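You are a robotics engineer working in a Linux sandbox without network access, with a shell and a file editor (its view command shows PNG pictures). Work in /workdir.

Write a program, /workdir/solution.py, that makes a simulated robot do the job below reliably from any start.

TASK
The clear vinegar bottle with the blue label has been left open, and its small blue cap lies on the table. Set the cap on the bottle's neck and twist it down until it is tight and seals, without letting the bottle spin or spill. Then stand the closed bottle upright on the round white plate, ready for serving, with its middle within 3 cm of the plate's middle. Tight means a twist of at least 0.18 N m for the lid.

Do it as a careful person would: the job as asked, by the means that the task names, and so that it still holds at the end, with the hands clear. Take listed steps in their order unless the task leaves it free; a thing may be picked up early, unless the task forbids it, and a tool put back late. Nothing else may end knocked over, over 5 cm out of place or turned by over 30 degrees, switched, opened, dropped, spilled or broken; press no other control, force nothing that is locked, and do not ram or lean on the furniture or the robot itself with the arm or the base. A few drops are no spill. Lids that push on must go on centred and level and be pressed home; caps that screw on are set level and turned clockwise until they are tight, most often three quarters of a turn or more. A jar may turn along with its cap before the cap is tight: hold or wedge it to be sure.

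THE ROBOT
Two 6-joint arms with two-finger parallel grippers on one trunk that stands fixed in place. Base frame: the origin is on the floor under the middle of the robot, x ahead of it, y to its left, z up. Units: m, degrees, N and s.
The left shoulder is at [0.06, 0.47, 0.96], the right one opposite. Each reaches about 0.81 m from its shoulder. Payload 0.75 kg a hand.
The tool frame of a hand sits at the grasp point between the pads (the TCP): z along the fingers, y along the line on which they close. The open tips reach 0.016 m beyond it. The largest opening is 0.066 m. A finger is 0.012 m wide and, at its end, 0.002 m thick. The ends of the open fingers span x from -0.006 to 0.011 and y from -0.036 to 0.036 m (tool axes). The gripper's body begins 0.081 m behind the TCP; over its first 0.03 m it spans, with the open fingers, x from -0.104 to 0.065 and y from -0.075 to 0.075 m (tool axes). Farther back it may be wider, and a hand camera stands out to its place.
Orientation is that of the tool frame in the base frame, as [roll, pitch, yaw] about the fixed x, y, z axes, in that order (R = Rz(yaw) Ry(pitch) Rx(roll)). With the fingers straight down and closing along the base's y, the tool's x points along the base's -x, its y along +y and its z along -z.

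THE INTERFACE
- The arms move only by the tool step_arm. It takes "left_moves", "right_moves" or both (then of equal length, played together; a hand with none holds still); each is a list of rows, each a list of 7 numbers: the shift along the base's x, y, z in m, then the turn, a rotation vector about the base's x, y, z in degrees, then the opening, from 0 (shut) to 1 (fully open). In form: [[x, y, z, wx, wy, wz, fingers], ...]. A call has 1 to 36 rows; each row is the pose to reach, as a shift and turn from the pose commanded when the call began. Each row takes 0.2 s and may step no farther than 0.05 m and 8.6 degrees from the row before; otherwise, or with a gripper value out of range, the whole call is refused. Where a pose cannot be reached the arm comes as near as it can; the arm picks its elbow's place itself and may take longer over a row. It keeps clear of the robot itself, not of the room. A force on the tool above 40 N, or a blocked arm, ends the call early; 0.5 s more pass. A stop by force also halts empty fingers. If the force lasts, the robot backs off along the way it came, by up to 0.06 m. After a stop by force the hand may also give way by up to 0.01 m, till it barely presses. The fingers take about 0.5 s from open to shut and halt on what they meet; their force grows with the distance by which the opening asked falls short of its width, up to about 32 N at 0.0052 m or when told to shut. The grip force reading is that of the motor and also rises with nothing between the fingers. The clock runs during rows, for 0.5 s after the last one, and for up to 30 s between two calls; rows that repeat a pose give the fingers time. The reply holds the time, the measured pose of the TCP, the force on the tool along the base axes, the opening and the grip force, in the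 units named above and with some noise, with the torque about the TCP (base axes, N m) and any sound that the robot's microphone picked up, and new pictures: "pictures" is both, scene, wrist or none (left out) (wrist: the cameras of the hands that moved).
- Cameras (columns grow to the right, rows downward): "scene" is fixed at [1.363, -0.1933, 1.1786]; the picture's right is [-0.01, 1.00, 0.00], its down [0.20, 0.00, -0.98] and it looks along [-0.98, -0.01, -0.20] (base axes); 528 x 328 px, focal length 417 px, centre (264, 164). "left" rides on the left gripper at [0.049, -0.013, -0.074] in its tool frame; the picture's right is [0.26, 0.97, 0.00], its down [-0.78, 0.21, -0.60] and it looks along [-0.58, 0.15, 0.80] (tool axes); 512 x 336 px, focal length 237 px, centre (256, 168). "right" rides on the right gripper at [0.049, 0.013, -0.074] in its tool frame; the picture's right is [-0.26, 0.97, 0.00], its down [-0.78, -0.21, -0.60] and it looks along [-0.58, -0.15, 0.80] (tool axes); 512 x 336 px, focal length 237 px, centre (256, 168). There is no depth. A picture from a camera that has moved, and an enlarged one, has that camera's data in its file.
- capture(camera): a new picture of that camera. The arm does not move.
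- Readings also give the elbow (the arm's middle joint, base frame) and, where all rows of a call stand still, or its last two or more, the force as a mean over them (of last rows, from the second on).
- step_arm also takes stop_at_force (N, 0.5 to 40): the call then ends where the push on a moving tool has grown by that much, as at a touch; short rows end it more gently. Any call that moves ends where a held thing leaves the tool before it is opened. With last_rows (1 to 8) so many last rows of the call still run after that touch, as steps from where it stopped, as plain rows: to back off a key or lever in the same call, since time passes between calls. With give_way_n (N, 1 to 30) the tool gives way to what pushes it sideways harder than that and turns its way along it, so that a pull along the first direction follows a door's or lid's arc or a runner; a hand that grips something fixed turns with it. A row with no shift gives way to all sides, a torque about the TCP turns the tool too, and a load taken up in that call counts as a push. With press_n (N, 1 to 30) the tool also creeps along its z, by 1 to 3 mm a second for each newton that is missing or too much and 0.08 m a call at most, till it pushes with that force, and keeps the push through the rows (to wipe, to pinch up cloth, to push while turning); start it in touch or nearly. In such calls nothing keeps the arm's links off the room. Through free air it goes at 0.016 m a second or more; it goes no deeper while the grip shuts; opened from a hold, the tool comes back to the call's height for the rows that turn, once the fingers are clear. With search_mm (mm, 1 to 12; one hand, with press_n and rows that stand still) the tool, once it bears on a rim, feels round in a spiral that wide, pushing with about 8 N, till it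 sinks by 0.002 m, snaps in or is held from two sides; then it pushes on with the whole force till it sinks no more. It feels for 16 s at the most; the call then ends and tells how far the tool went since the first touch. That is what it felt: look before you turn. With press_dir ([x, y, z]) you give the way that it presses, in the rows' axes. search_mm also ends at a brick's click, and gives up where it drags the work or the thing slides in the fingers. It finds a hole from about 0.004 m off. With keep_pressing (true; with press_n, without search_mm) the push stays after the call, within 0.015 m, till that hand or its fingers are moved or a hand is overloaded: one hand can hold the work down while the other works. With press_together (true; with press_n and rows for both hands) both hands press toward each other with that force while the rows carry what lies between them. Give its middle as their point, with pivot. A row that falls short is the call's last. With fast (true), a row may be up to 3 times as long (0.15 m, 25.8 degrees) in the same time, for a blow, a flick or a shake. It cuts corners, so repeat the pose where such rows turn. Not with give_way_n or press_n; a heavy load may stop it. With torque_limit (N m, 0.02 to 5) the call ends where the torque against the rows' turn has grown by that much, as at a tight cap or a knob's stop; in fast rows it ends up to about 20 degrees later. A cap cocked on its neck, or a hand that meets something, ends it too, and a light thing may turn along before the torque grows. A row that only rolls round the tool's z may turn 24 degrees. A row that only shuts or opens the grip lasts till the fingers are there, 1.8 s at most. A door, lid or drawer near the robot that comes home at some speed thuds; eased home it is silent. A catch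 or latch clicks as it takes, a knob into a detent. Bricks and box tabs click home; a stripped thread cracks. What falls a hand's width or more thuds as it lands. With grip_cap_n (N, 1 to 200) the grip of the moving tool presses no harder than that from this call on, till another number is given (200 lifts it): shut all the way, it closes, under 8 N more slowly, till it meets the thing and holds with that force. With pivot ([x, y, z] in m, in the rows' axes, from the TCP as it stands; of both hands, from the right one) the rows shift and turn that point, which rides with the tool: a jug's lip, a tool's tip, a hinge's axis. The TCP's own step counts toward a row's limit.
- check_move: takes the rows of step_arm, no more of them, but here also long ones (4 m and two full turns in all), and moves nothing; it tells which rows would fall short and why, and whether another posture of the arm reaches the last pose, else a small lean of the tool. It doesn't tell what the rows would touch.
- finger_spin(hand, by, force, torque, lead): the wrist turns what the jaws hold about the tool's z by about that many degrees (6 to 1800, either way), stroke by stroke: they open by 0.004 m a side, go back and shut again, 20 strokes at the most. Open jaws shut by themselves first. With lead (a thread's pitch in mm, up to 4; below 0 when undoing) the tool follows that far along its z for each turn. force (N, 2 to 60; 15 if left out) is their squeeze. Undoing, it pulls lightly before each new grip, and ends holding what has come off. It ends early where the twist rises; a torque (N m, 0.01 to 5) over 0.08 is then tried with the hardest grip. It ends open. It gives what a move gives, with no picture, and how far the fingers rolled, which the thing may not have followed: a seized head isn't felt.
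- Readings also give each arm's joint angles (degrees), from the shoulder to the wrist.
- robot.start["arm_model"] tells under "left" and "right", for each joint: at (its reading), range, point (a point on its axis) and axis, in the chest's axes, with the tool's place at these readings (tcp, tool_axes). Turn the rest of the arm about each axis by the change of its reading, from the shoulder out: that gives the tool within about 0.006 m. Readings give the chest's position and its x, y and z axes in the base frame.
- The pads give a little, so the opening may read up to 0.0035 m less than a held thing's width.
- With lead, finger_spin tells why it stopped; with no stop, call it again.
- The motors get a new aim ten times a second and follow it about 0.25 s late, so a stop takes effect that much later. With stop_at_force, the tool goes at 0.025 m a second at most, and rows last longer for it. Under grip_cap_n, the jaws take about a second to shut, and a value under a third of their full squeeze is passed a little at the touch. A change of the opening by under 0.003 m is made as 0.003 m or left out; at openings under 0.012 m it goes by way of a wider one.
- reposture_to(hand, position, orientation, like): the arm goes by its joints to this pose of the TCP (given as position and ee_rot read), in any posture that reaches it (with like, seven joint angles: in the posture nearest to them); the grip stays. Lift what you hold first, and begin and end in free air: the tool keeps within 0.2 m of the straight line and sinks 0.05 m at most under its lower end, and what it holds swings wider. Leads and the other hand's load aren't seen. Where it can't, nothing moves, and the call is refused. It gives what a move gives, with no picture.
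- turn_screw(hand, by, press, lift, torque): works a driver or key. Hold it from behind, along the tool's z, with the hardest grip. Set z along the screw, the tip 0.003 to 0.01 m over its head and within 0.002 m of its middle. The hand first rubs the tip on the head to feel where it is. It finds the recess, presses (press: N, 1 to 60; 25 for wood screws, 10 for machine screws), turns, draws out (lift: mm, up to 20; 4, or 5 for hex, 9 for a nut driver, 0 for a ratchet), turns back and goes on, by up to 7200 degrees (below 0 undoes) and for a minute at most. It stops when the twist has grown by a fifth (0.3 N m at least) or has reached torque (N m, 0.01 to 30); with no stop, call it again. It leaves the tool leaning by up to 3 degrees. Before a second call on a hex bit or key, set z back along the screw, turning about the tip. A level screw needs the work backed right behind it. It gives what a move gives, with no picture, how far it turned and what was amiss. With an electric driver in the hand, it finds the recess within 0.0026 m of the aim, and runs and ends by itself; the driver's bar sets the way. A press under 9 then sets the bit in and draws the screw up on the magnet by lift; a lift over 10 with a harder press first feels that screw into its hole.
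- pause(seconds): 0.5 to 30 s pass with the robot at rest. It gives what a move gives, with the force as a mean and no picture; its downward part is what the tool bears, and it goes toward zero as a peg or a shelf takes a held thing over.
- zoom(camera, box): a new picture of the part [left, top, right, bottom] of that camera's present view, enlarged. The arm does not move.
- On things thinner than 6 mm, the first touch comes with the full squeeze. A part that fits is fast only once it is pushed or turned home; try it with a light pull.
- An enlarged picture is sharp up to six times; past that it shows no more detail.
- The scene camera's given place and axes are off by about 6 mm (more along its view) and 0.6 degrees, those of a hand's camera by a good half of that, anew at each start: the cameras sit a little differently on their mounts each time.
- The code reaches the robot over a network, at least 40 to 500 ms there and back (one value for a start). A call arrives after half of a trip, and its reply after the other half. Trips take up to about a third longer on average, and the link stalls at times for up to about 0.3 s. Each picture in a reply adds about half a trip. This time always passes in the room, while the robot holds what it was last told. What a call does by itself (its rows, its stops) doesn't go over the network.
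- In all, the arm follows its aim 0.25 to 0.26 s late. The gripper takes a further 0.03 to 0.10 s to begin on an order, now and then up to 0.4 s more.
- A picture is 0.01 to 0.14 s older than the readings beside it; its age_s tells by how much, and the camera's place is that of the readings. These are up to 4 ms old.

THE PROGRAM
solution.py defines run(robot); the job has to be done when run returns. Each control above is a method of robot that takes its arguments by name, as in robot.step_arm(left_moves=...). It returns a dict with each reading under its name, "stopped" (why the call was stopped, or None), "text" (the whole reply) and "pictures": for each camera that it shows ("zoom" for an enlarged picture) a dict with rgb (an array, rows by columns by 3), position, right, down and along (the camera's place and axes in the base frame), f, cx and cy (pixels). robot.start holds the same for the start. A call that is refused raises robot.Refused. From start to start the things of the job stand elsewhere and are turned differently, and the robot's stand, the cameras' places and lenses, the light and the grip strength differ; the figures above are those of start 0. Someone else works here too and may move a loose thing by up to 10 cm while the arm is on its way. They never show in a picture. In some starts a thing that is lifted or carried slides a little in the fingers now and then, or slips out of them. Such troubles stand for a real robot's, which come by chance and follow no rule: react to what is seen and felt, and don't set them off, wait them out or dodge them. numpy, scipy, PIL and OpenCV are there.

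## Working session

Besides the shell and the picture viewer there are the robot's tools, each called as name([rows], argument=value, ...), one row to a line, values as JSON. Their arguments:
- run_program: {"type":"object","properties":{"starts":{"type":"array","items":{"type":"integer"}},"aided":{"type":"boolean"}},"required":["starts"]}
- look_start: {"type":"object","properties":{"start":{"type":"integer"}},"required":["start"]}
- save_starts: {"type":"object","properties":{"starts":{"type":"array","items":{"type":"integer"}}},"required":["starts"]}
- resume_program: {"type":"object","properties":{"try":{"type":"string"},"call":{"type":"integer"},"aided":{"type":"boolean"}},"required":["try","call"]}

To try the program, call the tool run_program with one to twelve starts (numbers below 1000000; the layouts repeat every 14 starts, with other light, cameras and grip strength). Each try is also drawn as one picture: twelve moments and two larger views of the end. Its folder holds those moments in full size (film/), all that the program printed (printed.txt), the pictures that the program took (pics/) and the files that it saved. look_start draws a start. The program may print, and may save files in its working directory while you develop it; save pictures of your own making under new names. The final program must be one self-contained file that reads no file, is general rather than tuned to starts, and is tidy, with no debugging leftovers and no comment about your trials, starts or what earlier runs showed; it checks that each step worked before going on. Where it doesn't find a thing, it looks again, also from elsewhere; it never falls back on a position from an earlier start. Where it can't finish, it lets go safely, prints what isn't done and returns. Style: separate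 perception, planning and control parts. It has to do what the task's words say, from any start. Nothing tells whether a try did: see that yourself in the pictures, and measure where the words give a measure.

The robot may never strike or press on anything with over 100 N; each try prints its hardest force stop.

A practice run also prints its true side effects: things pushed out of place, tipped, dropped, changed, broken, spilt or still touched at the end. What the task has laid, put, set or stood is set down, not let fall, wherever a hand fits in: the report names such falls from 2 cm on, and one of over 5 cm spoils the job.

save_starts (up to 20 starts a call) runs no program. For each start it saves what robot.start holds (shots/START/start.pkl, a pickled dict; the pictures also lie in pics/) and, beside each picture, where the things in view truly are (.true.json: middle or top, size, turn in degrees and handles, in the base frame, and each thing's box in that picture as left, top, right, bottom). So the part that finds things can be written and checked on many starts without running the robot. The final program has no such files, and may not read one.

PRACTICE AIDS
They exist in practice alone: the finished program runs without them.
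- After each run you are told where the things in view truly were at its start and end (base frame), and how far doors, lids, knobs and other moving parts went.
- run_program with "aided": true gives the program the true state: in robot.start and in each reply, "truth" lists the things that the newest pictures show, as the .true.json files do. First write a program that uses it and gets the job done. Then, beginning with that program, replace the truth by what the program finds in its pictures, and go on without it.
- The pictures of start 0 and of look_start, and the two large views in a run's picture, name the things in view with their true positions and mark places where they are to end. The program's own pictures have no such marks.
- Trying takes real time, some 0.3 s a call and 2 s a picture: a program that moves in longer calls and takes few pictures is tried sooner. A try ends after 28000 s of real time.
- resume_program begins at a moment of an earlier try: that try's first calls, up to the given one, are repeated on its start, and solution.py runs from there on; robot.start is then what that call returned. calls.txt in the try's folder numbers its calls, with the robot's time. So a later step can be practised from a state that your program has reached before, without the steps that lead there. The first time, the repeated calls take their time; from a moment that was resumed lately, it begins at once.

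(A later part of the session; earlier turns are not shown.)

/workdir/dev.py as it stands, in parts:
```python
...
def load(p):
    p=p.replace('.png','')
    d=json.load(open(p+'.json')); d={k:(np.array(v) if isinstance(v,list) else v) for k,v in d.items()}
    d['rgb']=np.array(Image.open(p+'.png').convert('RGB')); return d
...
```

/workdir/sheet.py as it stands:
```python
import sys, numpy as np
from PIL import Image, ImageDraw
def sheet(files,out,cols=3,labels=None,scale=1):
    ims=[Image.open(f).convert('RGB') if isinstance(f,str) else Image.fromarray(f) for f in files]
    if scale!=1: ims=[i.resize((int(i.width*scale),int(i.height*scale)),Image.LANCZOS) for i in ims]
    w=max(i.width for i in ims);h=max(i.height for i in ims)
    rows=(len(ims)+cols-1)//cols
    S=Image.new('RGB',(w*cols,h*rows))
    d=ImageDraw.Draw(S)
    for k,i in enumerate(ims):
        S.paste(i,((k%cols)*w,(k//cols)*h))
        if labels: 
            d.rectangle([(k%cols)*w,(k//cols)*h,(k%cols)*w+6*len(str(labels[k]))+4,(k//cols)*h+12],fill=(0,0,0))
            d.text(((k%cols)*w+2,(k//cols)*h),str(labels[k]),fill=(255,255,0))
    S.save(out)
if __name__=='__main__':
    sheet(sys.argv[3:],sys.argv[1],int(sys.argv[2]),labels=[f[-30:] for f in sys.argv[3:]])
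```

```bash
cd /workdir && cat src/c_fit.py src/d_find.py
```

```text
def circle(axis, count):
    first = unit(np.cross(axis, [1.0, 0, 0] if abs(axis[0]) < 0.9 else [0, 1.0, 0]))
    angles = np.linspace(0, 2 * np.pi, count, endpoint=False)[:, None]
    return np.cos(angles) * first + np.sin(angles) * np.cross(axis, first)


def silhouette(view, centre, axis, profile, count=120):
    """Points on the outline of a round body (as offsets from its centre) and their outward normals."""
    body = np.concatenate([radius * circle(axis, 72) + height * axis for radius, height in profile])
    pixels = view.project(centre + body)
    hull = cv2.convexHull(pixels.astype(np.float32), returnPoints=False)[:, 0]
    hull = np.append(hull, hull[0])
    edges = np.diff(pixels[hull], axis=0)
    run = np.append(0, np.cumsum(np.linalg.norm(edges, axis=1)))
    ticks = (np.arange(count) + 0.5) / count * run[-1]
    offsets = np.stack([np.interp(ticks, run, body[hull, k]) for k in range(3)], axis=1)
    normals = unit(edges[np.searchsorted(run, ticks) - 1][:, ::-1] * [1, -1])
    outward = np.sum(normals * (view.project(centre + offsets) - pixels.mean(axis=0)))
    return offsets, normals * np.sign(outward)


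class Fit:
    """A round blue body as seen: its centre, its axis and the share of its outline that was found."""

    def __init__(self, centre, axis, support):
        self.centre, self.axis, self.support = centre, axis, support


def fit_blue_body(view, profile, centre, axis=UP, search=0.01, visible=None, height_known=False, tilts=False):
    """Fit a round blue body's outline to the picture, starting within `search` of the guess."""
    blue = blur(view.blue(), 0.7)
    scale = view.f / view.depth(centre)
    width = max(1.0, 0.0005 * scale)

    def outline(centre, axis):
        offsets, normals = silhouette(view, centre, axis, profile)
        keep = np.ones(len(offsets), bool) if visible is None else visible(centre, offsets)
        return offsets[keep], normals[keep]

    def edge_step(pixels, normals, reach):
        return sample(blue, pixels - reach * normals) - sample(blue, pixels + reach * normals)

    offsets, normals = outline(centre, axis)
    if len(offsets) < 20 or not view.shows(centre, -search * scale):
        return Fit(centre, axis, 0.0)
    ticks = np.arange(-search, search + 1e-6, 0.0007)
    shifts = np.stack(np.meshgrid(ticks, ticks), axis=-1).reshape(-1, 2) * scale
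    shifts = shifts[np.linalg.norm(shifts, axis=1) <= search * scale + 1]
    middle, best = view.project(centre), -np.inf
    spokes = view.project(centre + offsets[::2]) - middle
    for size in (0.88, 0.94, 1.0, 1.06, 1.13):
        steps = edge_step(middle + size * spokes + shifts[:, None], normals[::2], max(1.0, 0.0009 * scale))
        score = np.clip(steps, -10, 45).mean(axis=1)
        if score.max() > best:
            best, shift, depth = score.max(), shifts[score.argmax()], view.depth(centre) / size
    known_z = centre[2]
    centre = view.position + view.ray(middle + shift) * depth
    for reach in (0.0025, 0.0016, 0.001, 0.001, 0.001):
        offsets, normals = outline(centre, axis)
        pixels = view.project(centre + offsets)
        ticks = np.linspace(-1, 1, 41) * max(2.0, reach * scale)
        steps = edge_step(pixels[:, None] + ticks[:, None] * normals[:, None], normals[:, None], width)
        peak = steps.max(axis=1)
        top = np.maximum(steps - 0.7 * peak[:, None], 0) + 1e-6
        found = top @ ticks / top.sum(axis=1)
        weights = np.clip((peak - 8) / 20, 0, 1) * view.shows(centre + offsets, 2 * width)
        if weights.sum() < 8:
            return Fit(centre, axis, 0.0)
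        leans = circle(axis, 4)[:2]
        motions = [np.tile(d, (len(offsets), 1)) for d in np.eye(3)] + [np.cross(d, offsets) / 0.02 for d in leans]
        rows = np.stack([np.sum((view.project(centre + offsets + 1e-4 * m) - pixels) * normals, axis=1)
                         for m in motions], axis=1) / 1e-4 / scale
        pins = np.diag([0, 0, 30.0 * height_known] + [0.1 if tilts else 1e3] * 2)
        tolerance = max(0.00015, 0.5 / scale)
        step, kept = np.zeros(5), weights
        for _ in range(6):
            step = np.linalg.solve((rows.T * kept) @ rows + pins ** 2 + 1e-3 * np.eye(5),
                                   (rows.T * kept) @ found / scale + pins[2] ** 2 * (known_z - centre[2]))
            kept = weights / (1 + ((rows @ step - found / scale) / tolerance) ** 4)
        centre = centre + step[:3]
        axis = Rotation.from_rotvec(step[3:] @ leans / 0.02).apply(axis)
    return Fit(centre, axis, float(kept.mean()))


def fit_ring(view, guess, axis=UP, **options):
    """The ring on the bottle's neck; its far side is left out, as the glass distorts it."""
    def near_side(centre, offsets):
        toward = view.position - centre
        return offsets @ unit(toward - (toward @ axis) * axis) > -0.004

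    return fit_blue_body(view, RING_PROFILE, guess, axis, visible=near_side, **options)


def fit_top(view, guess, capped, **options):
    """The ring's place, on the open or on the capped bottle."""
    return fit_blue_body(view, CAPPED_PROFILE, guess, **options) if capped else fit_ring(view, guess, **options)


def fit_cap(view, guess, axis=UP, **options):
    return fit_blue_body(view, CAP_PROFILE, guess, axis, **options)


def cap_lift(view, ring):
    """How far the cap's middle is above the ring's, or None where no cap shows on the neck."""
    blue = blur(view.blue(), 1.0)
    reach = max(1.0, 0.0005 * view.f / view.depth(ring))
    lifts, scores = np.arange(0.0095, 0.032, 0.0002), []
    for lift in lifts:
        centre = ring + lift * UP
        offsets, normals = silhouette(view, centre, UP, CAP_PROFILE)
        pixels = view.project(centre + offsets)
        steps = sample(blue, pixels - reach * normals) - sample(blue, pixels + reach * normals)
        scores.append(np.clip(steps, -20, 40).mean())
    debug('   lift', lifts[np.argmax(scores)], max(scores))
    return float(lifts[np.argmax(scores)]) if max(scores) > 9 else None


def table_places(view, step, z):
    """A grid of places over the working part of the table, as far as the view shows them."""
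    x, y = np.meshgrid(np.arange(0.18, 0.66, step), np.arange(-0.48, 0.48, step))
    places = np.stack([x.ravel(), y.ravel(), np.full(x.size, z)], axis=1)
    return places[view.shows(places)]


def sample_around(image, view, places, radius, angles, rise=0.0):
    """The image on a level circle round each place; angle 0 faces the camera."""
    toward = view.position - places
    angles = np.arctan2(toward[:, 1], toward[:, 0])[:, None] + np.radians(angles)
    spokes = np.stack([radius * np.cos(angles), radius * np.sin(angles), rise + np.zeros_like(angles)], axis=-1)
    return sample(image, view.project(places[:, None] + spokes))


def best_places(view, places, scores, least, count=3):
    """The places with the highest scores that lie apart in the picture."""
    found, pixels = [], view.project(places)
    while len(found) < count and len(scores) and scores.max() > least:
        best = scores.argmax()
        found.append(places[best])
        debug('   cand', places[best], scores[best])
        far = np.linalg.norm(pixels - pixels[best], axis=1) > 0.02 * view.f / view.depth(places[best])
        places, pixels, scores = places[far], pixels[far], scores[far]
    return found


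def ring_candidates(view):
    """Places where a short, thin blue arc shows at the ring's height, best with the label below it."""
    blue = blur(view.blue(), 0.6)
    places = table_places(view, 0.002, TABLE_Z + RING_HEIGHT)
    places = places[sample_around(cv2.dilate(blue, np.ones((3, 3))), view, places, 0.015, [0])[:, 0] > 8]
    angles = np.linspace(-80, 80, 13)
    on, above, below = (sample_around(blue, view, places, radius, angles, rise)
                        for radius, rise in ((0.0151, 0.0), (0.0115, 0.0035), (0.0185, -0.0035)))
    arc = np.clip(on - np.maximum(above, below), -15, 25).mean(axis=1)
    beside = sample_around(blue, view, places, 0.024, np.repeat([-90, 90], 5), np.tile(np.linspace(-0.012, 0.012, 5), 2))
    label = sample_around(blue, view, places, BOTTLE_RADIUS, np.repeat(angles[::2], 6),
                          np.tile(np.linspace(*LABEL_HEIGHTS, 6) - RING_HEIGHT, 7))
    scores = arc * (1 + 2 * (label > 20).mean(axis=1) - (beside > 15).mean(axis=1))
    return best_places(view, places, scores, 5)


def cap_candidates(view):
    """Places where a blue spot of the cap's size shows on the table."""
    blue = blur(view.blue(), 0.8)
    places = table_places(view, 0.003, TABLE_Z + CAP_HEIGHT / 2)
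    places = places[sample(blue, view.project(places)) > 15]
    angles = np.arange(0, 360, 30)
    inside = sample_around(blue, view, places, 0.011, angles)
    outside = sample_around(blue, view, places, 0.026, angles, -0.008 * np.cos(np.radians(angles)))
    return best_places(view, places, np.percentile(inside, 20, axis=1) - np.percentile(outside, 75, axis=1), 12)


def find_plate(view):
    """The middle of the plate's floor, or None: a plain white disc of its size on the darker cloth."""
    white = np.log(cv2.morphologyEx(view.rgb.min(axis=2), cv2.MORPH_OPEN, np.ones((3, 3))) + 25)
    angles = np.arange(0, 360, 6)

    def rim(places, reach):
        inner, outer = (sample_around(white, view, places, PLATE_RADIUS + k * reach, angles) for k in (-1, 1))
        return np.clip(inner - outer, -0.2, 0.7) / 0.7

    places = table_places(view, 0.008, TABLE_Z + PLATE_RIM)
    places = places[sample_around(white, view, places, 0.05, angles[::5]).mean(axis=1) > np.log(110)]
    if not len(places):
        return None
    place = places[rim(places, 0.012).mean(axis=1).argmax()]
    ticks = np.arange(-0.012, 0.0121, 0.001)
    places = place + np.stack(np.meshgrid(ticks, ticks, [0.0]), axis=-1).reshape(-1, 3)
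    scores = rim(places, 0.005).mean(axis=1)
    near_best = np.maximum(scores - 0.93 * scores.max(), 0) + 1e-9
    debug('   plate', near_best @ places / near_best.sum(), scores.max())
    if scores.max() < 0.42:
        return None
    return at_height(near_best @ places / near_best.sum(), TABLE_Z + PLATE_FLOOR)
```

```bash
cd /workdir && cat src/e_plan.py src/f_hand.py
```

```text
# ================================================================== PLANNING
NECK_GRIP = np.array([0.0165, 0.0, 0.003])  # the ring in the tool frame of a hand that holds the neck
CAP_GRIP = np.array([0.001, 0.0, 0.012])  # the cap's middle in the tool frame
LEVEL_REACH, UPRIGHT_REACH = 0.69, 0.455  # how far a hand works well, lying level or over the bottle
LIFT_REACH = 0.64  # farther out, the shoulder is too weak to lift the bottle
SAFE_Z = 1.06  # a hand that points down passes over the bottle at this height


def bearing(origin, place):
    return float(np.degrees(np.arctan2(place[1] - origin[1], place[0] - origin[0])))


def pointing_down(heading):
    return Rotation.from_euler("ZY", [heading, 180], degrees=True)


def pointing_level(side, place):
    """A level hand with its camera on top, turned out of the arm's plane to keep the wrist off its limits."""
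    aside = 12 + 200 * max(0.0, 0.5 - apart(SHOULDER[side], place))
    heading = bearing(SHOULDER[side], place) + (aside if side == "left" else -aside)
    return Rotation.from_euler("ZYZ", [heading, 90, 180], degrees=True)


def within_reach(place, reach, side="right"):
    """The place, drawn toward the shoulder as far as needed."""
    shoulder = at_height(SHOULDER[side], place[2])
    return shoulder + (place - shoulder) * min(1.0, reach / apart(place, shoulder))


def watching(point):
    """A pose of the right hand in which its camera shows the point, clear of the fingers."""
    shoulder, distance = SHOULDER["right"], apart(SHOULDER["right"], point)
    position = at_height(shoulder + (point[:2] - shoulder) * np.clip(distance - 0.12, 0.25, 0.42) / distance, 1.14)
    slope = np.degrees(np.arctan2(apart(position, point) + 0.06, position[2] + 0.06 - point[2]))
    return position, Rotation.from_euler("ZYZ", [bearing(shoulder, point), 180 - np.clip(slope - 19, 0, 42), -15],
                                         degrees=True)


def room_for_cap(bottle, cap):
    """The space left for the right hand at the cap beside the bottle and the left hand on it."""
    ahead = pointing_level("left", bottle).apply(UP)[:2]
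    return min(apart(bottle[:2] - behind * ahead, cap) - needed
               for behind, needed in ((0.0, 0.155), (0.1, 0.2), (0.2, 0.17)))


def room_on_table(place, plate, area):
    """The space left between a bottle standing here and the plate or the cloth's edge."""
    return min(apart(place, plate) - PLATE_RADIUS - BOTTLE_RADIUS - 0.02,
               np.min(place[:2] - area[0]) - 0.065, np.min(area[1] - place[:2]) - 0.065)


def best_spot(bottle, cap, plate, area):
    """Where to stand the bottle: clear of the cap while that lies on the table, else close to the right arm."""
    def cost(spot):
        from_left, from_right = apart(spot, SHOULDER["left"]), apart(spot, SHOULDER["right"])
        margins = [room_on_table(spot, plate, area), LIFT_REACH - from_left, from_left - 0.42,
                   from_right - 0.38, UPRIGHT_REACH - from_right if cap is None else room_for_cap(spot, cap) - 0.012]
        return apart(spot, bottle) + from_right - 30 * np.minimum(margins, 0).sum()

    x, y = np.meshgrid(np.arange(area[0][0], area[1][0], 0.01), np.arange(-0.3, 0.2, 0.01))
    return min(np.stack([x.ravel(), y.ravel()], axis=1), key=cost)


def carry_path(start, goal, obstacles):
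    """Places for the bottle's foot: low, but higher near an obstacle (a place and its radius)."""
    places = np.linspace(start[:2], goal[:2], int(apart(start, goal) / 0.05) + 2)
    return [at_height(place, TABLE_Z + (0.04 if any(apart(place, middle) < radius + BOTTLE_RADIUS + 0.045
                                                    for middle, radius in obstacles) else 0.018))
            for place in places]


# ================================================================== CONTROL
class Rig:
    """The robot with its latest readings."""

    def __init__(self, robot):
        self.robot, self.readings, self.cloth = robot, dict(robot.start), Cloth()
        self.scene, self.left, self.right = SceneCamera(self), Hand(self, "left"), Hand(self, "right")

    def call(self, control, **arguments):
        try:
            reply = getattr(self.robot, control)(**arguments)
        except self.robot.Refused as refusal:
            raise Setback(f"the robot refused a move ({refusal})") from refusal
        self.readings.update(reply)
        record(control, arguments, reply)
        return reply


class Camera:
    """What all cameras share; view() gives a picture the camera's true place."""

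    def __init__(self, rig, name):
        self.rig, self.name = rig, name

    def capture(self):
        return self.rig.call("capture", camera=self.name)["pictures"][self.name]

    def zoom(self, view, point, half_size):
        """An enlarged picture of what lies within half_size of a point."""
        half = np.clip(view.f * half_size / view.depth(point), view.size[1] / 12, view.size[1] / 2.2)
        half = half * view.size / view.size[1]
        middle = np.clip(view.project(point), half, view.size - half)
        box = [int(round(v)) for v in (*(middle - half), *(middle + half))]
        return View(self.rig.call("zoom", camera=self.name, box=box)["pictures"]["zoom"], view.position, view.axes)


class SceneCamera(Camera):
    def __init__(self, rig):
        super().__init__(rig, "scene")
        self.levelled = None

    def look(self):
        view = View(self.capture())
        self.levelled = self.levelled or self.rig.cloth.level(view)
        return View(view.picture, self.levelled.position, self.levelled.axes) if self.levelled else view


class Hand(Camera):
    """One arm. Its poses are the readings, corrected by what its camera has seen."""

    def __init__(self, rig, side):
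        super().__init__(rig, side)
        self.model = rig.robot.start["arm_model"][side]
        self.camera_place = CAMERA_PLACE[side]
        self.tilt, self.offset = Rotation.identity(), np.zeros(3)  # the readings' errors
        self.slack = np.zeros(6)  # how far each joint's command leads the joint
        self.opening, self.lies_level, self.levelled = 1.0, False, False

    def read(self, name):
        return self.rig.readings[f"{self.name}_{name}"]

    @property
    def swing(self):
        return Rotation.from_rotvec(unit(self.model["axis"][0]) * self.read("joint angles")[0], degrees=True)

    @property
    def turn_error(self):
        """The error of the orientation reading, which swings round with the arm."""
        return self.swing * self.tilt * self.swing.inv()

    @property
    def read_rotation(self):
        return Rotation.from_euler("xyz", self.read("ee_rot"), degrees=True)

    @property
    def rotation(self):
        return self.turn_error * self.read_rotation

    @property
    def position(self):
        return self.read("position") + self.offset

    @property
    def wrist(self):
        return self.read("joint angles")[-1]

    @property
    def twist(self):
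        """The torque that resists a clockwise roll, the wrist's own friction included."""
        return -float(self.read_rotation.apply(UP) @ self.read("torque"))

    def holds(self, radius):
        return self.opening == 0 and abs(self.read("finger_gap") + 0.001 - 2 * radius) < 0.0065

    def to_base(self, point):
        return self.position + self.rotation.apply(point)

    def to_tool(self, point):
        return self.rotation.inv().apply(point - self.position)

    # -------------------------------------------------------------- seeing
    def calibrate(self):
        """Find the camera's place on the hand; the fingers have to be open."""
        picture = self.capture()
        place, score = camera_place_on_hand(picture, self.name, self.read("finger_gap"))
        debug('calibrate', self.name, place, score)
        if score > 0.12:
            self.camera_place = place
        return self.look(picture)

    def view(self, picture):
        return View(picture, self.to_base(self.camera_place), CAMERA_AXES[self.name] @ self.rotation.as_matrix().T)

    def look(self, picture=None):
        """A new picture; where it shows the cloth, the hand's pose is corrected by it."""
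        picture = picture or self.capture()
        level = self.rig.cloth.level(self.view(picture))
        if level is not None:
            rotation = Rotation.from_matrix(level.axes.T @ CAMERA_AXES[self.name])
            self.tilt = self.swing.inv() * rotation * self.read_rotation.inv() * self.swing
            self.offset[2] += level.position[2] - self.to_base(self.camera_place)[2]
            self.levelled = True
        debug('  look', self.name, None if level is None else np.degrees(self.tilt.as_rotvec()).round(1), self.offset * 1000)
        return self.view(picture)

    # -------------------------------------------------------------- moving
    def jacobian(self):
        """The tool's shift and turn for a turn of each of the six joints."""
        model, angles = self.model, self.read("joint angles")
        turn, shift, axes, points = Rotation.identity(), np.zeros(3), [], []
        for axis, point, at, angle in zip(model["axis"], model["point"], model["at"], angles):
            if any(axis):
                axes.append(turn.apply(unit(axis)))
                points.append(turn.apply(point) + shift)
                turn = turn * Rotation.from_rotvec(unit(axis) * np.radians(angle - at))
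                shift = points[-1] - turn.apply(point)
        tcp = turn.apply(model["tcp"]) + shift
        return np.vstack([np.cross(axes, tcp - np.array(points)).T, np.transpose(axes)])

    def in_joints(self, motion):
        jacobian = self.jacobian()
        return np.linalg.solve(jacobian.T @ jacobian + 1e-5 * np.eye(6), jacobian.T @ motion)

    def motion_to(self, position, rotation):
        """The shift (m) and turn (radians) that lead to a pose."""
        return np.append(position - self.position, self.turn_error.inv().apply((rotation * self.rotation.inv()).as_rotvec()))

    def step(self, motions, **options):
        """Run these rows and keep track of the joints' slack. Only a press may end in a stop."""
        position, rotation, wanted = self.position, self.rotation, self.in_joints(motions[-1] - motions[0])
        rows = [[*map(float, m[:3]), *map(float, np.degrees(m[3:])), float(self.opening)] for m in motions]
        reply = self.rig.call("step_arm", **{f"{self.name}_moves": rows}, **options)
        went = -self.motion_to(position, rotation)
        moved = self.in_joints(went)
        held = np.clip(self.slack + self.in_joints(motions[-1] - went), -JOINT_PLAY, JOINT_PLAY)
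        self.slack = np.where((abs(moved) > np.radians(0.15)) & (moved * wanted >= 0), np.sign(moved) * JOINT_PLAY, held)
        if reply["stopped"]:
            debug('STOP', reply['stopped'])
            self.slack = np.zeros(6)
            if "press_n" not in options:
                raise Setback(f"the {self.name} hand was stopped ({reply['stopped']})")

    def move(self, position, rotation=None, speed=0.15):
        """Go straight to a pose, first taking up the slack of the joints that have to turn."""
        motion = self.motion_to(position, self.rotation if rotation is None else rotation)
        wanted = self.in_joints(motion)
        lead = self.jacobian() @ np.where(abs(wanted) > np.radians(0.06), np.sign(wanted) * JOINT_PLAY - self.slack, 0)
        count = int(np.clip(np.ceil(max(7 * norm(motion[:3]) / speed, norm(motion[3:]) / 0.085)), 1, 34))
        ramp = np.arange(1, count + 1) / count
        ramp = 0.3 * ramp + 0.7 * (1 - np.cos(np.pi * ramp)) / 2
        self.step([lead] + [lead + k * motion for k in ramp] + [lead + motion])
        debug('  move', self.name, position, 'err', ((self.position - position) * 1000).round(1), np.degrees(self.motion_to(position, rotation or self.rotation)[3:]).round(1), self.read('contact_force'), self.read('joint angles'))

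    def settle(self, position, rotation, tolerance, tries=4, speed=0.15):
        """Move, and correct until the readings agree."""
        for _ in range(tries):
            self.move(position, rotation, speed)
            error = self.motion_to(position, rotation)
            if norm(error[:3]) < tolerance and norm(error[3:]) < 10 * tolerance:
                return

    def roll(self, degrees, per_row=20.0, **options):
        """Turn the wrist alone; clockwise from above for a hand that points down."""
        turn = np.append(np.zeros(3), self.read_rotation.apply(UP) * np.radians(degrees))
        count = int(abs(degrees) / per_row) + 1
        self.step([turn * (k + 1) / count for k in range(count)], **options)

    def grip(self, gap):
        self.opening = gap / FULL_GAP
        self.step([np.zeros(6)] * 3)

    def rise(self):
        """Lift a hand that points down over the height of the bottle, and unwind its wrist."""
        if self.position[2] < SAFE_Z - 0.015:
            self.move(at_height(self.position, min(self.position[2] + 0.06, SAFE_Z)))
        if self.position[2] < SAFE_Z - 0.015:
            self.settle(within_reach(at_height(self.position, SAFE_Z), 0.49), self.rotation, 0.015)
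        if abs(self.wrist) > 95:
            self.roll(self.read("joint angles")[0] - self.wrist)

    def take_posture(self, level):
        """Change, high over the table, between pointing down and lying level with the camera on top."""
        if level == self.lies_level:
            return
        place = np.array([0.3, 0.2 if self.name == "left" else -0.2, 1.18])
        self.move(place)
        rotation = pointing_level(self.name, place) if level else pointing_down(0)
        angles = (rotation * Rotation.from_euler("y", -2, degrees=True)).as_euler("xyz", degrees=True)
        self.rig.call("reposture_to", hand=self.name, position=place.tolist(), orientation=angles.tolist(),
                      like=[50, 10, 0, 130, -150, 60, 0] if level else [50, 0, 0, 80, 0, 100, 50])
        self.tilt, self.offset, self.slack = Rotation.identity(), np.zeros(3), np.zeros(6)
        self.lies_level, self.levelled = level, False
```

```bash
cd /workdir && sed -n 1,270p src/g_job.py
```

```text
class Scout:
    """Looks for things with the scene camera and, from one place after another, with the right hand's."""

    LOOKOUTS = ((0.36, -0.12), (0.36, 0.14), (0.52, -0.1), (0.52, 0.14), (0.42, -0.33), (0.27, -0.05))

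    def __init__(self, rig):
        self.rig = rig

    def watch(self, point):
        """Aim the right hand's camera at a point."""
        hand, (position, rotation) = self.rig.right, watching(point)
        motion = hand.motion_to(position, rotation)
        if norm(motion[:3]) > 0.04 or norm(motion[3:]) > 0.15:
            hand.rise()
            hand.move(position, rotation)
        return hand

    def search(self, name, detect, z, near=None):
        """The first place that detect(camera, view) gives; `near` is where the right hand looks first."""
        first = [] if near is None else [near]
        for lookout in (*first, None, *self.LOOKOUTS):
            camera = self.rig.scene if lookout is None else self.watch(at_height(lookout, z))
            place = detect(camera, camera.look())
            if place is not None:
                debug('FOUND', name, camera.name, place, truth(self.rig))
                return place
        raise Trouble(f"the {name} is nowhere to be seen")

    @staticmethod
    def confirm(camera, view, candidates, fit_body, least):
        """The first candidate whose outline holds in an enlarged picture."""
        for place in candidates:
            fit = fit_body(camera.zoom(view, place, 0.035), place, search=0.008, height_known=True)
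            debug('   confirm', fit.centre, fit.support)
            if fit.support > least:
                return fit.centre
        return None

    def ring(self, near=None):
        return self.search("bottle", lambda camera, view: self.confirm(
            camera, view, ring_candidates(view), fit_ring, 0.55), TABLE_Z + RING_HEIGHT, near)

    def cap(self, near=None):
        return self.search("cap", lambda camera, view: self.confirm(
            camera, view, cap_candidates(view), fit_cap, 0.42), TABLE_Z, near)

    def plate(self, near=None):
        return self.search("plate", lambda camera, view: find_plate(view), TABLE_Z + RING_HEIGHT / 2, near)

    def top(self, ring, capped):
        """The ring's place as the right hand sees it, given a near guess with the right height."""
        hand = self.watch(at_height(ring, TABLE_Z + RING_HEIGHT / 2) if capped else ring)
        fit = fit_top(hand.zoom(hand.look(), ring, 0.055), ring, capped, search=0.04, height_known=True)
        debug('TOP', fit.centre, fit.support, truth(self.rig))
        return fit.centre if fit.support > 0.35 else None


class Bottle:
    """Handles the bottle by its neck, with a hand that lies level."""

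    def __init__(self):
        self.ring, self.axis, self.hand, self.in_hand = None, UP, None, NECK_GRIP
        self.capped, self.lifted = False, False

    @property
    def held(self):
        return self.hand is not None and self.hand.holds(NECK_RADIUS)

    @property
    def lean(self):
        return np.degrees(norm(self.axis[:2]))

    def sight(self, search):
        """Update the ring's place from the hand's own camera."""
        fit = fit_top(self.hand.look(), self.ring, self.capped, search=search, tilts=self.held)
        debug('ring', fit.centre, np.degrees(fit.axis[:2]).round(1), fit.support, (self.hand.to_tool(fit.centre) * 1000).round(1), truth(self.hand.rig))
        if fit.support < 0.4 or abs(fit.centre[2] - self.ring[2]) > 0.03:
            raise Setback("the bottle's neck is not where it was")
        self.ring, self.axis = fit.centre, fit.axis

    def grasp(self, hand):
        """Come at the standing bottle in short steps, looking after each, and take its neck."""
        self.hand, self.lifted = hand, False
        hand.take_posture(level=True)
        hand.grip(FULL_GAP)
        rotation, height = pointing_level(hand.name, self.ring), self.ring[2]
        for back, rise, search in ((0.16, 0.1, 0.05), (0.13, 0.04, 0.025), (0.085, 0.03, 0.015), (0.04, 0.012, 0.012)):
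            stand_off = at_height(self.ring, height + rise) - rotation.apply(NECK_GRIP + back * UP)
            if apart(stand_off, hand.position) > 0.08:
                hand.move(at_height(stand_off, hand.position[2]), rotation)
            hand.settle(stand_off, rotation, 0.007, tries=2)
            self.sight(search)
        self.close_in(rotation)

    def close_in(self, rotation):
        for _ in range(5):
            self.hand.settle(self.ring - rotation.apply(NECK_GRIP), rotation, 0.0018, speed=0.06)
            self.sight(0.008)
            if norm(self.hand.to_tool(self.ring) - NECK_GRIP) < 0.0025:
                break
        self.hand.grip(0.034)
        self.hand.grip(0.0)
        self.in_hand = self.hand.to_tool(self.ring)
        self.check_grip()

    def check_grip(self):
        """See where the neck sits in the fingers; gives how far it has slid down."""
        if not self.held:
            raise Setback("the bottle is not in the fingers")
        self.ring = self.hand.to_base(self.in_hand)
        self.sight(0.022)
        self.in_hand = self.hand.to_tool(self.ring)
        return NECK_GRIP[0] - self.in_hand[0]

    def hover(self, foot):
        """Hold the bottle with its foot at this place; gives how far it has slid down."""
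        self.lifted = True
        rotation = pointing_level(self.hand.name, foot)
        self.hand.settle(foot + RING_HEIGHT * UP - rotation.apply(self.in_hand), rotation, 0.005, speed=0.07)
        return self.check_grip()

    def draw_near(self):
        """Slide a bottle that is too far out to be lifted toward the shoulder, which takes most of its weight."""
        hand, shoulder = self.hand, SHOULDER[self.hand.name]
        excess = apart(hand.read("position"), shoulder) - LIFT_REACH
        if excess < 0.01:
            return
        self.lifted = True
        hand.move(hand.position + 0.026 * UP, speed=0.05)
        steps = int(excess / 0.03) + 1
        for _ in range(steps):
            hand.move(hand.position + excess / steps * unit(at_height(shoulder - hand.position[:2], 0)), speed=0.04)
            self.check_grip()
            if self.lean > 10:
                raise Setback("the bottle leans")
        self.stand_upright()

    def carry(self, path, is_free):
        """Follow the path; a bottle that slides is stood down at the next free place and taken anew."""
        for foot in path:
            if self.hover(foot) > 0.005 and not self.capped:
                self.hover(foot)
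                if is_free(foot):
                    self.stand_upright()
                    self.hover(foot)

    def set_down(self, floor):
        """Lower the bottle until the hand sinks no more."""
        hand, rotation, stalls = self.hand, self.hand.rotation, 0
        place = hand.position

        def foot_height():
            return hand.to_base(self.in_hand)[2] - RING_HEIGHT - floor

        while stalls < (2 if foot_height() < 0.007 else 5):
            if foot_height() < -0.025:
                raise Setback("the bottle found nothing to stand on")
            before = hand.position[2]
            hand.move(at_height(place, before - max(0.007, foot_height() - 0.012)), rotation, speed=0.03)
            stalls = stalls + 1 if before - hand.position[2] < 0.0025 else 0
        debug('DOWN', foot_height(), truth(hand.rig))
        self.check_grip()
        if foot_height() > 0.014:
            raise Setback("something is under the bottle")
        self.lifted = False

    def loosen(self):
        """Open gently, so that a leaning bottle rights itself without rocking."""
        self.hand.grip(0.031)
        self.hand.grip(FULL_GAP)

    def stand_upright(self):
        """Set the bottle on the table, let it right itself and take it anew."""
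        if self.lifted:
            self.set_down(TABLE_Z)
        self.loosen()
        self.sight(0.012)
        self.close_in(pointing_level(self.hand.name, self.ring))

    def leave(self):
        """Open the hand and draw it back and up."""
        hand, self.hand = self.hand, None
        if hand.opening < 1:
            hand.grip(0.031)
            hand.grip(FULL_GAP)
        hand.move(hand.to_base(-0.045 * UP) + 0.012 * UP, speed=0.08)
        hand.move(at_height(hand.to_base(-0.03 * UP), 1.16))


class Cap:
    """Handles the cap with the right hand, while the left holds the bottle and watches from the side."""

    WOUND, WRIST_END = -155.0, 155.0

    def __init__(self, rig, bottle):
        self.hand, self.helper, self.bottle = rig.right, rig.left, bottle
        self.place, self.in_hand = None, CAP_GRIP
        self.friction, self.tight = 0.0, False

    @property
    def held(self):
        return self.hand.holds(CAP_RADIUS) and not self.hand.lies_level

    def upright(self):
        """The hand's present heading, with the fingers straight down."""
        return pointing_down(bearing(self.hand.rotation.apply([1, 0, 0]), (0, 0)))

    def close_in(self, steps, rotation, sight):
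        """Come down on the cap, looking after each step, and take it; sight(view, search) gives its fit."""
        hand = self.hand
        for rise, search in steps + ((0.0, 0.006),) * 5:
            hand.settle(self.place + rise * UP - rotation.apply(CAP_GRIP), rotation, 0.0015 + rise / 12,
                        tries=2 if rise else 4, speed=0.06 + rise)
            fit = sight(hand.look(), search)
            debug('cap', fit.centre, fit.support, (hand.to_tool(fit.centre) * 1000).round(1), truth(hand.rig))
            if fit.support < 0.4:
                raise Setback("the cap is not where it was")
            self.place = fit.centre
            if norm(hand.to_tool(self.place) - CAP_GRIP) < 0.002:
                break
        hand.grip(0.04)
        hand.grip(0.0)
        self.in_hand = hand.to_tool(self.place)
        if not self.held:
            raise Setback("the fingers missed the cap")

    def pick(self):
        hand, rotation = self.hand, pointing_down(0 if self.place[0] > 0.31 else 70)
        hand.grip(FULL_GAP)
        hand.move(within_reach(at_height(self.place, SAFE_Z), 0.49), rotation)
        self.close_in(((0.14, 0.02), (0.07, 0.012), (0.025, 0.008)), rotation,
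                      lambda view, search: fit_cap(view, self.place, search=search))
        hand.move(hand.position + 0.035 * UP, rotation, speed=0.06)
        self.check_grip()

    def check_grip(self):
        hand = self.hand
        if not self.held:
            raise Setback("the cap is not in the fingers")
        guess = hand.to_base(self.in_hand)
        fit = fit_cap(hand.look(), guess, -hand.rotation.apply(UP), search=0.008)
        debug('CAP IN HAND', (hand.to_tool(fit.centre) * 1000).round(1), fit.support, hand.read('finger_gap'), truth(hand.rig))
        if fit.support > 0.3:
            self.in_hand = hand.to_tool(fit.centre)

    def put_down(self, spot):
        hand, rotation = self.hand, pointing_down(0)
        hand.rise()
        hand.move(within_reach(at_height(spot, SAFE_Z), 0.49), rotation)
        self.place = at_height(spot, TABLE_Z + CAP_HEIGHT / 2)
        hand.settle(self.place + 0.025 * UP - rotation.apply(self.in_hand), rotation, 0.005)
        hand.settle(self.place - 0.002 * UP - rotation.apply(self.in_hand), rotation, 0.003, tries=2, speed=0.04)
        hand.grip(FULL_GAP)
        hand.rise()

    def wind_wrist(self):
        """Turn the wrist back for a long stroke, and feel its own friction on the way forward."""
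        self.hand.roll(self.WOUND - 9 - self.hand.wrist)
        felt = []
        for _ in range(3):
            self.hand.roll(3.0)
            felt.append(self.hand.twist)
        self.friction = float(np.clip(np.mean(felt), 0.0, 0.2))
        debug('friction', felt)

    def side_view(self):
        """An enlarged picture of the neck from the left hand, and the ring's place in it."""
        if not self.bottle.held:
            raise Setback("the bottle is not in the fingers")
        ring = self.helper.to_base(self.bottle.in_hand)
```

```bash
cd /workdir && sed -n 270,520p src/g_job.py; cat src/x8.py; cat ed.py lv.py data.py
```

```text
        ring = self.helper.to_base(self.bottle.in_hand)
        view = self.helper.zoom(self.helper.look(), ring + 0.018 * UP, 0.03)
        fit = fit_ring(view, ring, search=0.003)
        debug('  side', fit.centre, fit.support, truth(self.hand.rig))
        return view, fit.centre if fit.support > 0.4 else ring

    def align(self):
        """Bring the cap just over the bottle's mouth."""
        hand, hover = self.hand, (ON_RIM + 0.005) * UP
        ring = self.helper.to_base(self.bottle.in_hand)
        hand.move(ring + hover + 0.04 * UP - CAP_GRIP * [0, 0, -1], self.upright())
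        self.wind_wrist()
        self.check_grip()
        rotation = self.upright()
        hand.settle(ring + hover + 0.015 * UP - rotation.apply(self.in_hand), rotation, 0.004)
        frame_gap = np.zeros(3)  # between the two hands' reckoning
        for attempt in range(8):
            hand.settle(ring + hover + frame_gap - rotation.apply(self.in_hand), rotation, 0.0015, tries=3, speed=0.05)
            view, ring = self.side_view()
            fit = fit_cap(view, hand.to_base(self.in_hand) - frame_gap, search=0.012)
            miss = fit.centre - ring - hover
            debug('ALIGN', (miss * 1000).round(1), fit.support, (frame_gap * 1000).round(1))
            if fit.support < 0.3:
                frame_gap = frame_gap - 0.002 * UP
                continue
            frame_gap = hand.to_base(self.in_hand) - fit.centre
            if norm(miss[:2]) < 0.0015 + 0.0003 * attempt and miss[2] < 0.003:
                return
        raise Setback("the cap could not be lined up with the neck")

    def seat(self):
        self.align()
        self.hand.step([np.zeros(6)] * 10, press_n=6, search_mm=4)
        lift = cap_lift(*self.side_view())
        if lift is None or lift > SEATED + 0.003:
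            raise Setback("the cap did not drop onto the neck")
        self.bottle.capped = True

    def take_again(self):
        """Take the cap on the neck with the wrist wound back."""
        hand = self.hand
        hand.grip(FULL_GAP)
        hand.rise()
        ring = self.helper.to_base(self.bottle.in_hand)
        hand.move(at_height(ring, SAFE_Z), self.upright())
        self.wind_wrist()
        self.place = ring + SCREWED_DOWN * UP

        def sight(view, search):
            fit = fit_top(view, self.place - SCREWED_DOWN * UP, True, search=search)
            return Fit(fit.centre + SCREWED_DOWN * UP, UP, fit.support)

        self.close_in(((0.04, 0.02),), self.upright(), sight)

    def screw(self):
        """Turn clockwise, in ever smaller steps as the twist grows; gives the angle and the last twist."""
        hand, felt, turned, bearing_since = self.hand, [0.0], 0.0, None
        while turned < 1100:
            if not self.held or hand.wrist > self.WRIST_END:
                self.take_again()
            angle = float(np.clip(0.75 * (TWIST_AIM - felt[-1]) / TWIST_PER_DEGREE, 1.5, 14))
            hand.roll(angle, per_row=7.0, press_n=5)
            turned += angle
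            felt.append(hand.twist - self.friction)
            twist = np.mean(felt[-2:])
            debug('turn', round(turned), round(felt[-1], 2), hand.position, hand.wrist, hand.read('finger_gap'))
            if twist < 0.1:
                bearing_since = None
            elif bearing_since is None:
                bearing_since = turned
            if twist > TWIST_AIM or (bearing_since and turned - bearing_since > 30):
                return turned, twist
        return turned, 0.0

    def tighten(self):
        turned, twist = self.screw()
        lift = cap_lift(*self.side_view())
        debug('SCREWED', turned, twist, lift)
        if lift is None or lift > SCREWED_DOWN + 0.0017:
            self.hand.roll(self.WOUND - 10 - self.hand.wrist, per_row=8.0)
            self.bottle.capped = False
            raise Setback("the cap did not take the thread")
        if twist < TIGHT + 0.02:
            raise Setback("the cap did not come tight")
        self.tight = True
        self.hand.grip(FULL_GAP)
        self.hand.rise()


class Job:
    """The steps of the task, each checked, and the way back from a setback."""

    def __init__(self, robot):
        self.rig = Rig(robot)
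        self.left, self.right = self.rig.left, self.rig.right
        self.scout, self.bottle = Scout(self.rig), Bottle()
        self.cap = Cap(self.rig, self.bottle)
        self.area = self.plate = None

    def survey(self):
        self.left.move(np.array([0.26, 0.28, 1.15]), pointing_down(-20))
        self.right.move(np.array([0.3, -0.2, 1.14]), pointing_down(0))
        self.area = self.rig.cloth.extent([self.left.calibrate(), self.right.calibrate(), self.rig.scene.look()])
        debug('AREA', self.area)

    def move_bottle(self, cap):
        """Stand the bottle clear of the cap's place or, with no such place, where the cap is to go on."""
        self.plate = self.scout.plate() if not self.right.lies_level else self.plate
        self.bottle.draw_near()
        spot = best_spot(self.bottle.ring, cap, self.plate, self.area)
        debug('SPOT', spot)
        obstacles = [(self.plate, PLATE_RADIUS)] + ([] if cap is None else [(cap, CAP_RADIUS)])
        self.bottle.carry(carry_path(self.bottle.ring, spot, obstacles),
                          lambda place: room_on_table(place, self.plate, self.area) > -0.01
                          and (cap is None or apart(place, cap) > 0.07))

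    def register(self):
        """Make the left hand's reckoning agree with the right's on where the held bottle is."""
        seen = self.scout.top(self.bottle.ring, self.bottle.capped)
        if seen is not None:
            self.left.offset[:2] += (seen - self.bottle.ring)[:2]
            self.bottle.ring = self.left.to_base(self.bottle.in_hand)
        return seen is not None

    def fetch_bottle(self):
        """The right hand brings a bottle that stands too far off for the left."""
        self.plate, cap = self.scout.plate(), self.scout.cap()
        self.bottle.grasp(self.right)
        self.move_bottle(cap)
        self.bottle.set_down(TABLE_Z)
        self.bottle.leave()
        self.right.take_posture(level=False)

    def hold_bottle(self):
        if self.bottle.held:
            self.bottle.check_grip()
            return
        if not self.bottle.capped:
            self.bottle.ring = self.scout.ring(self.scout.ring())
        if apart(self.bottle.ring, SHOULDER["left"]) > max(LEVEL_REACH, apart(self.bottle.ring, SHOULDER["right"])):
            self.fetch_bottle()
            self.bottle.ring = self.scout.ring(self.bottle.ring)
        self.bottle.grasp(self.left)
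        self.register()

    def take_cap(self):
        self.cap.place = self.scout.cap(self.scout.cap())
        if room_for_cap(self.bottle.ring, self.cap.place) < 0:
            self.move_bottle(self.cap.place)
            self.bottle.set_down(TABLE_Z)
            self.register()
            self.cap.place = self.scout.cap(self.cap.place)
        if room_for_cap(self.bottle.ring, self.cap.place) < -0.012:
            raise Setback("the cap lies too near the bottle")
        self.cap.pick()

    def close_bottle(self):
        self.hold_bottle()
        if not self.bottle.capped:
            if not self.cap.held:
                self.take_cap()
            if self.bottle.lifted or apart(self.bottle.ring, SHOULDER["right"]) > UPRIGHT_REACH + 0.025:
                self.right.rise()
                self.scout.watch(self.bottle.ring)
                self.move_bottle(None)
            self.bottle.stand_upright()
            self.cap.check_grip()
            self.register()
            self.cap.seat()
        self.cap.tighten()

    def off_plate(self):
        """How far the held bottle is from the plate's middle, by a fresh look at both."""
        self.plate = self.scout.plate(self.bottle.ring)
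        self.register()
        debug('OFF PLATE', (self.bottle.ring - self.plate)[:2] * 1000, truth(self.rig))
        return apart(self.bottle.ring, self.plate)

    def serve_bottle(self):
        bottle = self.bottle
        self.hold_bottle()
        self.plate = self.scout.plate()
        self.plate = self.scout.plate(self.plate)
        for _ in range(5):
            bottle.carry(carry_path(bottle.ring, self.plate, [(self.plate, 1.0)]), lambda place: False)
            if self.off_plate() < 0.012:
                bottle.set_down(self.plate[2])
                if self.off_plate() < 0.018:
                    break
        else:
            raise Setback("the bottle did not come to the plate's middle")
        bottle.leave()
        self.plate = self.scout.plate(bottle.ring)
        seen = self.scout.top(at_height(bottle.ring, self.plate[2] + RING_HEIGHT), capped=True)
        if seen is None:
            raise Setback("the bottle is not seen standing on the plate")
        bottle.ring = seen
        if apart(seen, self.plate) > 0.024:
            raise Setback("the bottle stands off the plate's middle")

    def recover(self):
        """Bring both hands to a state from which the job can go on."""
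        bottle = self.bottle
        if not self.right.lies_level:
            if bottle.capped or not self.cap.held:
                self.right.grip(FULL_GAP)
            self.right.rise()
        if bottle.hand is self.right and bottle.held and bottle.lifted:
            bottle.set_down(TABLE_Z)
        if bottle.hand is self.right or (bottle.hand and not bottle.held):
            bottle.leave()
        self.right.take_posture(level=False)

    def let_go(self):
        pass

    def do(self):
        self.survey()
        for _ in range(3):
            try:
                if not self.cap.tight:
                    self.close_bottle()
                self.serve_bottle()
                return
            except Setback as setback:
                print(f"Trying again: {setback}.")
                self.recover()
        raise Trouble("too many setbacks")


def run(robot):
    job = Job(robot)
    try:
        job.do()
        print("Done: the cap is tight and the bottle stands on the plate.")
    except Trouble as trouble:
        job.let_go()
        print(f"Not done: {trouble}.")
    finally:  # debug
        dump()  # debug


def nudge(hand, shift, joints):
    jacobian = hand.jacobian()
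    if len(joints) == 2:
        wanted = np.zeros(6); wanted[joints] = np.linalg.solve(jacobian[:2, joints], shift[:2])
    else:
        wanted = np.zeros(6); wanted[joints] = np.linalg.solve(jacobian[:3, joints], shift)
    lead = np.where(abs(wanted) > np.radians(0.03), np.sign(wanted) * JOINT_PLAY - hand.slack, 0)
    p, q = hand.position, np.array(hand.read('joint angles'))
    motion = jacobian @ (wanted + lead)
    hand.step([jacobian @ lead, motion, motion])
    print('nudge', (shift * 1000).round(1), ((hand.position - p) * 1000).round(1), np.delete(np.array(hand.read('joint angles')) - q, 2).round(1))


def run(robot):
    job = Job(robot)
    try:
        hand = job.right
        job.left.move(np.array([0.26, 0.28, 1.15]), pointing_down(-20))
        hand.settle(np.array([0.3, -0.1, 1.05]), pointing_down(0), 0.003)
        hand.roll(-155 - hand.wrist)
        hand.settle(np.array([0.3, -0.1, 1.01]), hand.rotation, 0.002)
        r = unit(np.array([0.24, 0.37, 0])); t = np.cross(UP, r)
        for d in (r, t):
            for k in (1, 1, -1, -1, 2, -2, 0.5, -0.5, -0.5, 3, -3):
                nudge(hand, d * k / 1000, [3, 4])
        for k in (-3, -3, -3, -3, -3, 15, -5, -5, -5):
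            nudge(hand, UP * k / 1000, [2, 3, 4])
    finally:
        dump()
def sub(p,*pairs):
    s=open(p).read()
    for a,b in pairs:
        assert s.count(a)==1,(p,a,s.count(a))
        s=s.replace(a,b)
    open(p,'w').write(s)
def block(p,a,b,new):
    s=open(p).read(); i=s.index(a); j=s.index(b,i+1) if b else len(s)
    assert s.count(a)==1,(p,a)
    open(p,'w').write(s[:i]+new+s[j:])
import sys, pickle, numpy as np
from sheet import sheet
L,N=pickle.load(open(sys.argv[1]+'/log.pkl','rb'))
I=[(i+1,c,p['rgb']) for i,(k,a,r) in enumerate(L) for c,p in (r.get('pictures') or {}).items()]
if len(sys.argv)<3: print(' '.join(f'{i}{c[0]}' for i,c,_ in I))
else:
    want=[int(x) for x in sys.argv[3:]]
    sel=[x for w in want for x in I if x[0]==w]
    cols=int(sys.argv[2])
    sheet([x[2] for x in sel],'view/a.png',cols,[x[:2] for x in sel],scale=min(1,3/cols))
import pickle,glob,numpy as np
def lib(parts='a_head dbg b_view c_fit d_find'):
    ns={}
    import os
    exec(''.join(open(f'src/{f}.py').read() for f in parts.split() if os.path.exists(f'src/{f}.py')),ns)
    ns['debug']=lambda *a:None
    return type('M',(),{k:(staticmethod(v) if callable(v) and not isinstance(v,type) else v) for k,v in ns.items() if not k.startswith('__')})
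def survey(M):
    for s in range(14):
        run=glob.glob(f'runs/01[23]_start{s}')[0]
        _,N=pickle.load(open(run+'/log.pkl','rb'))
        T={t['name']:np.array(t['centre']) for n in N for t in n[5]}
        for n in N: yield s,n[1],M.View(n[2],n[3],n[4]),T
```

```bash
cd /workdir && ls runs | tail -12; for d in runs/020*/; do echo $d; tail -10 $d/printed.txt; done; python3 - <<'E'
import json,glob,numpy as np
for s in range(20):
    T={}
    for f in glob.glob(f'shots/{s}/**/*.true.json',recursive=True):
        d=json.load(open(f))
        for t in (d if isinstance(d,list) else d.get('things',d.get('truth'))):
            T[t['name'][:3]]=t['centre']
    print(s,{k:T[k][:2] for k in ('vin','lid','sid') if k in T})
E
```

```text
015_start2
016_start0
017_start0
018_start0
019_start1
019_start10
019_start12
019_start4
019_start5
019_start7
020_start1
020_start10
runs/020_start1/
nudge [ 2.5 -1.6 -0. ] [ 1.5 -0.9 -0.3] [ 0.   0.   0.  -0.5  0.   0. ]
nudge [-0. -0. -3.] [-1.  -2.  -5.6] [ 0.   0.   1.2  0.  -0.7  0. ]
nudge [-0. -0. -3.] [ 0.2  0.2 -1.2] [ 0.   0.   0.2  0.  -0.3  0. ]
nudge [-0. -0. -3.] [ 0.  -0.2 -3.2] [ 0.   0.   0.6  0.  -0.6  0. ]
nudge [-0. -0. -3.] [-0.1  0.1 -2.8] [ 0.   0.   0.5  0.  -0.5  0. ]
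nudge [-0. -0. -3.] [ 0.  -0.4 -3.2] [ 0.   0.   0.6  0.  -0.7  0. ]
nudge [ 0.  0. 15.] [ 0.6  0.7 14.7] [ 0.   0.  -2.9  0.   3.   0. ]
nudge [-0. -0. -5.] [-0.3 -0.1 -2.5] [ 0.   0.   0.6  0.  -0.5  0. ]
nudge [-0. -0. -5.] [-0.2 -0.5 -5.3] [ 0.  0.  1.  0. -1.  0.]
nudge [-0. -0. -5.] [-0.3  0.  -5. ] [ 0.   0.   0.9  0.  -1.   0. ]
runs/020_start10/
nudge [ 2.5 -1.6 -0. ] [ 1.7 -1.2  0. ] [ 0.  -0.1  0.  -0.6  0.   0. ]
nudge [-0. -0. -3.] [ 0.7  1.  -0.7] [ 0.   0.   0.2  0.  -0.5  0. ]
nudge [-0. -0. -3.] [-0.6 -1.2 -4.7] [ 0.   0.   0.9  0.  -0.7  0. ]
nudge [-0. -0. -3.] [ 0.  -0.1 -2.4] [ 0.   0.   0.5  0.  -0.5  0. ]
nudge [-0. -0. -3.] [ 0.  -0.1 -2.3] [ 0.   0.   0.5  0.  -0.5  0. ]
nudge [-0. -0. -3.] [ 0.1  0.  -2. ] [ 0.  -0.1  0.4  0.  -0.5  0. ]
nudge [ 0.  0. 15.] [ 0.2 -0.3 13.7] [ 0.   0.  -2.7 -0.1  2.9 -0.1]
nudge [-0. -0. -5.] [ 0.7  0.3 -3.8] [ 0.   0.   0.8  0.  -0.9  0. ]
nudge [-0. -0. -5.] [-0.1 -0.1 -4.4] [ 0.   0.   0.9  0.  -1.   0. ]
nudge [-0. -0. -5.] [ 0.  -0.1 -4.8] [-0.1  0.   0.9  0.  -1.   0. ]
0 {'vin': [0.502, -0.099], 'sid': [0.438, 0.25]}
1 {'vin': [0.375, 0.007], 'lid': [0.44, -0.15], 'sid': [0.401, 0.299]}
2 {'vin': [0.425, -0.003], 'lid': [0.39, -0.2], 'sid': [0.366, 0.193]}
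3 {'vin': [0.317, -0.046], 'lid': [0.39, -0.2], 'sid': [0.318, 0.205]}
4 {'vin': [0.44, -0.073], 'lid': [0.39, -0.15], 'sid': [0.336, 0.193]}
5 {'vin': [0.518, -0.2], 'lid': [0.44, -0.2], 'sid': [0.416, 0.072]}
6 {'vin': [0.293, 0.005], 'lid': [0.39, -0.15], 'sid': [0.384, 0.265]}
7 {'vin': [0.48, -0.12], 'lid': [0.34, -0.15], 'sid': [0.347, 0.247]}
8 {'vin': [0.48, -0.032], 'lid': [0.39, -0.15], 'sid': [0.422, 0.155]}
9 {'vin': [0.479, 0.032], 'lid': [0.39, -0.15], 'sid': [0.35, 0.226]}
10 {'vin': [0.309, -0.043], 'lid': [0.39, -0.15], 'sid': [0.334, 0.332]}
11 {'vin': [0.506, 0.01], 'lid': [0.39, -0.1], 'sid': [0.401, 0.219]}
12 {'vin': [0.392, 0.006], 'lid': [0.39, -0.15], 'sid': [0.304, 0.182]}
13 {'vin': [0.404, 0.036], 'lid': [0.39, -0.1], 'sid': [0.309, 0.237]}
14 {'vin': [0.502, -0.099], 'lid': [0.39, -0.2], 'sid': [0.438, 0.25]}
15 {'vin': [0.375, 0.007], 'lid': [0.44, -0.15], 'sid': [0.401, 0.299]}
16 {'vin': [0.425, -0.003], 'lid': [0.39, -0.2], 'sid': [0.366, 0.193]}
17 {'vin': [0.317, -0.046], 'lid': [0.39, -0.2], 'sid': [0.318, 0.205]}
18 {'vin': [0.44, -0.073], 'lid': [0.39, -0.15], 'sid': [0.336, 0.193]}
19 {'vin': [0.518, -0.2], 'lid': [0.44, -0.2], 'sid': [0.416, 0.072]}
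```

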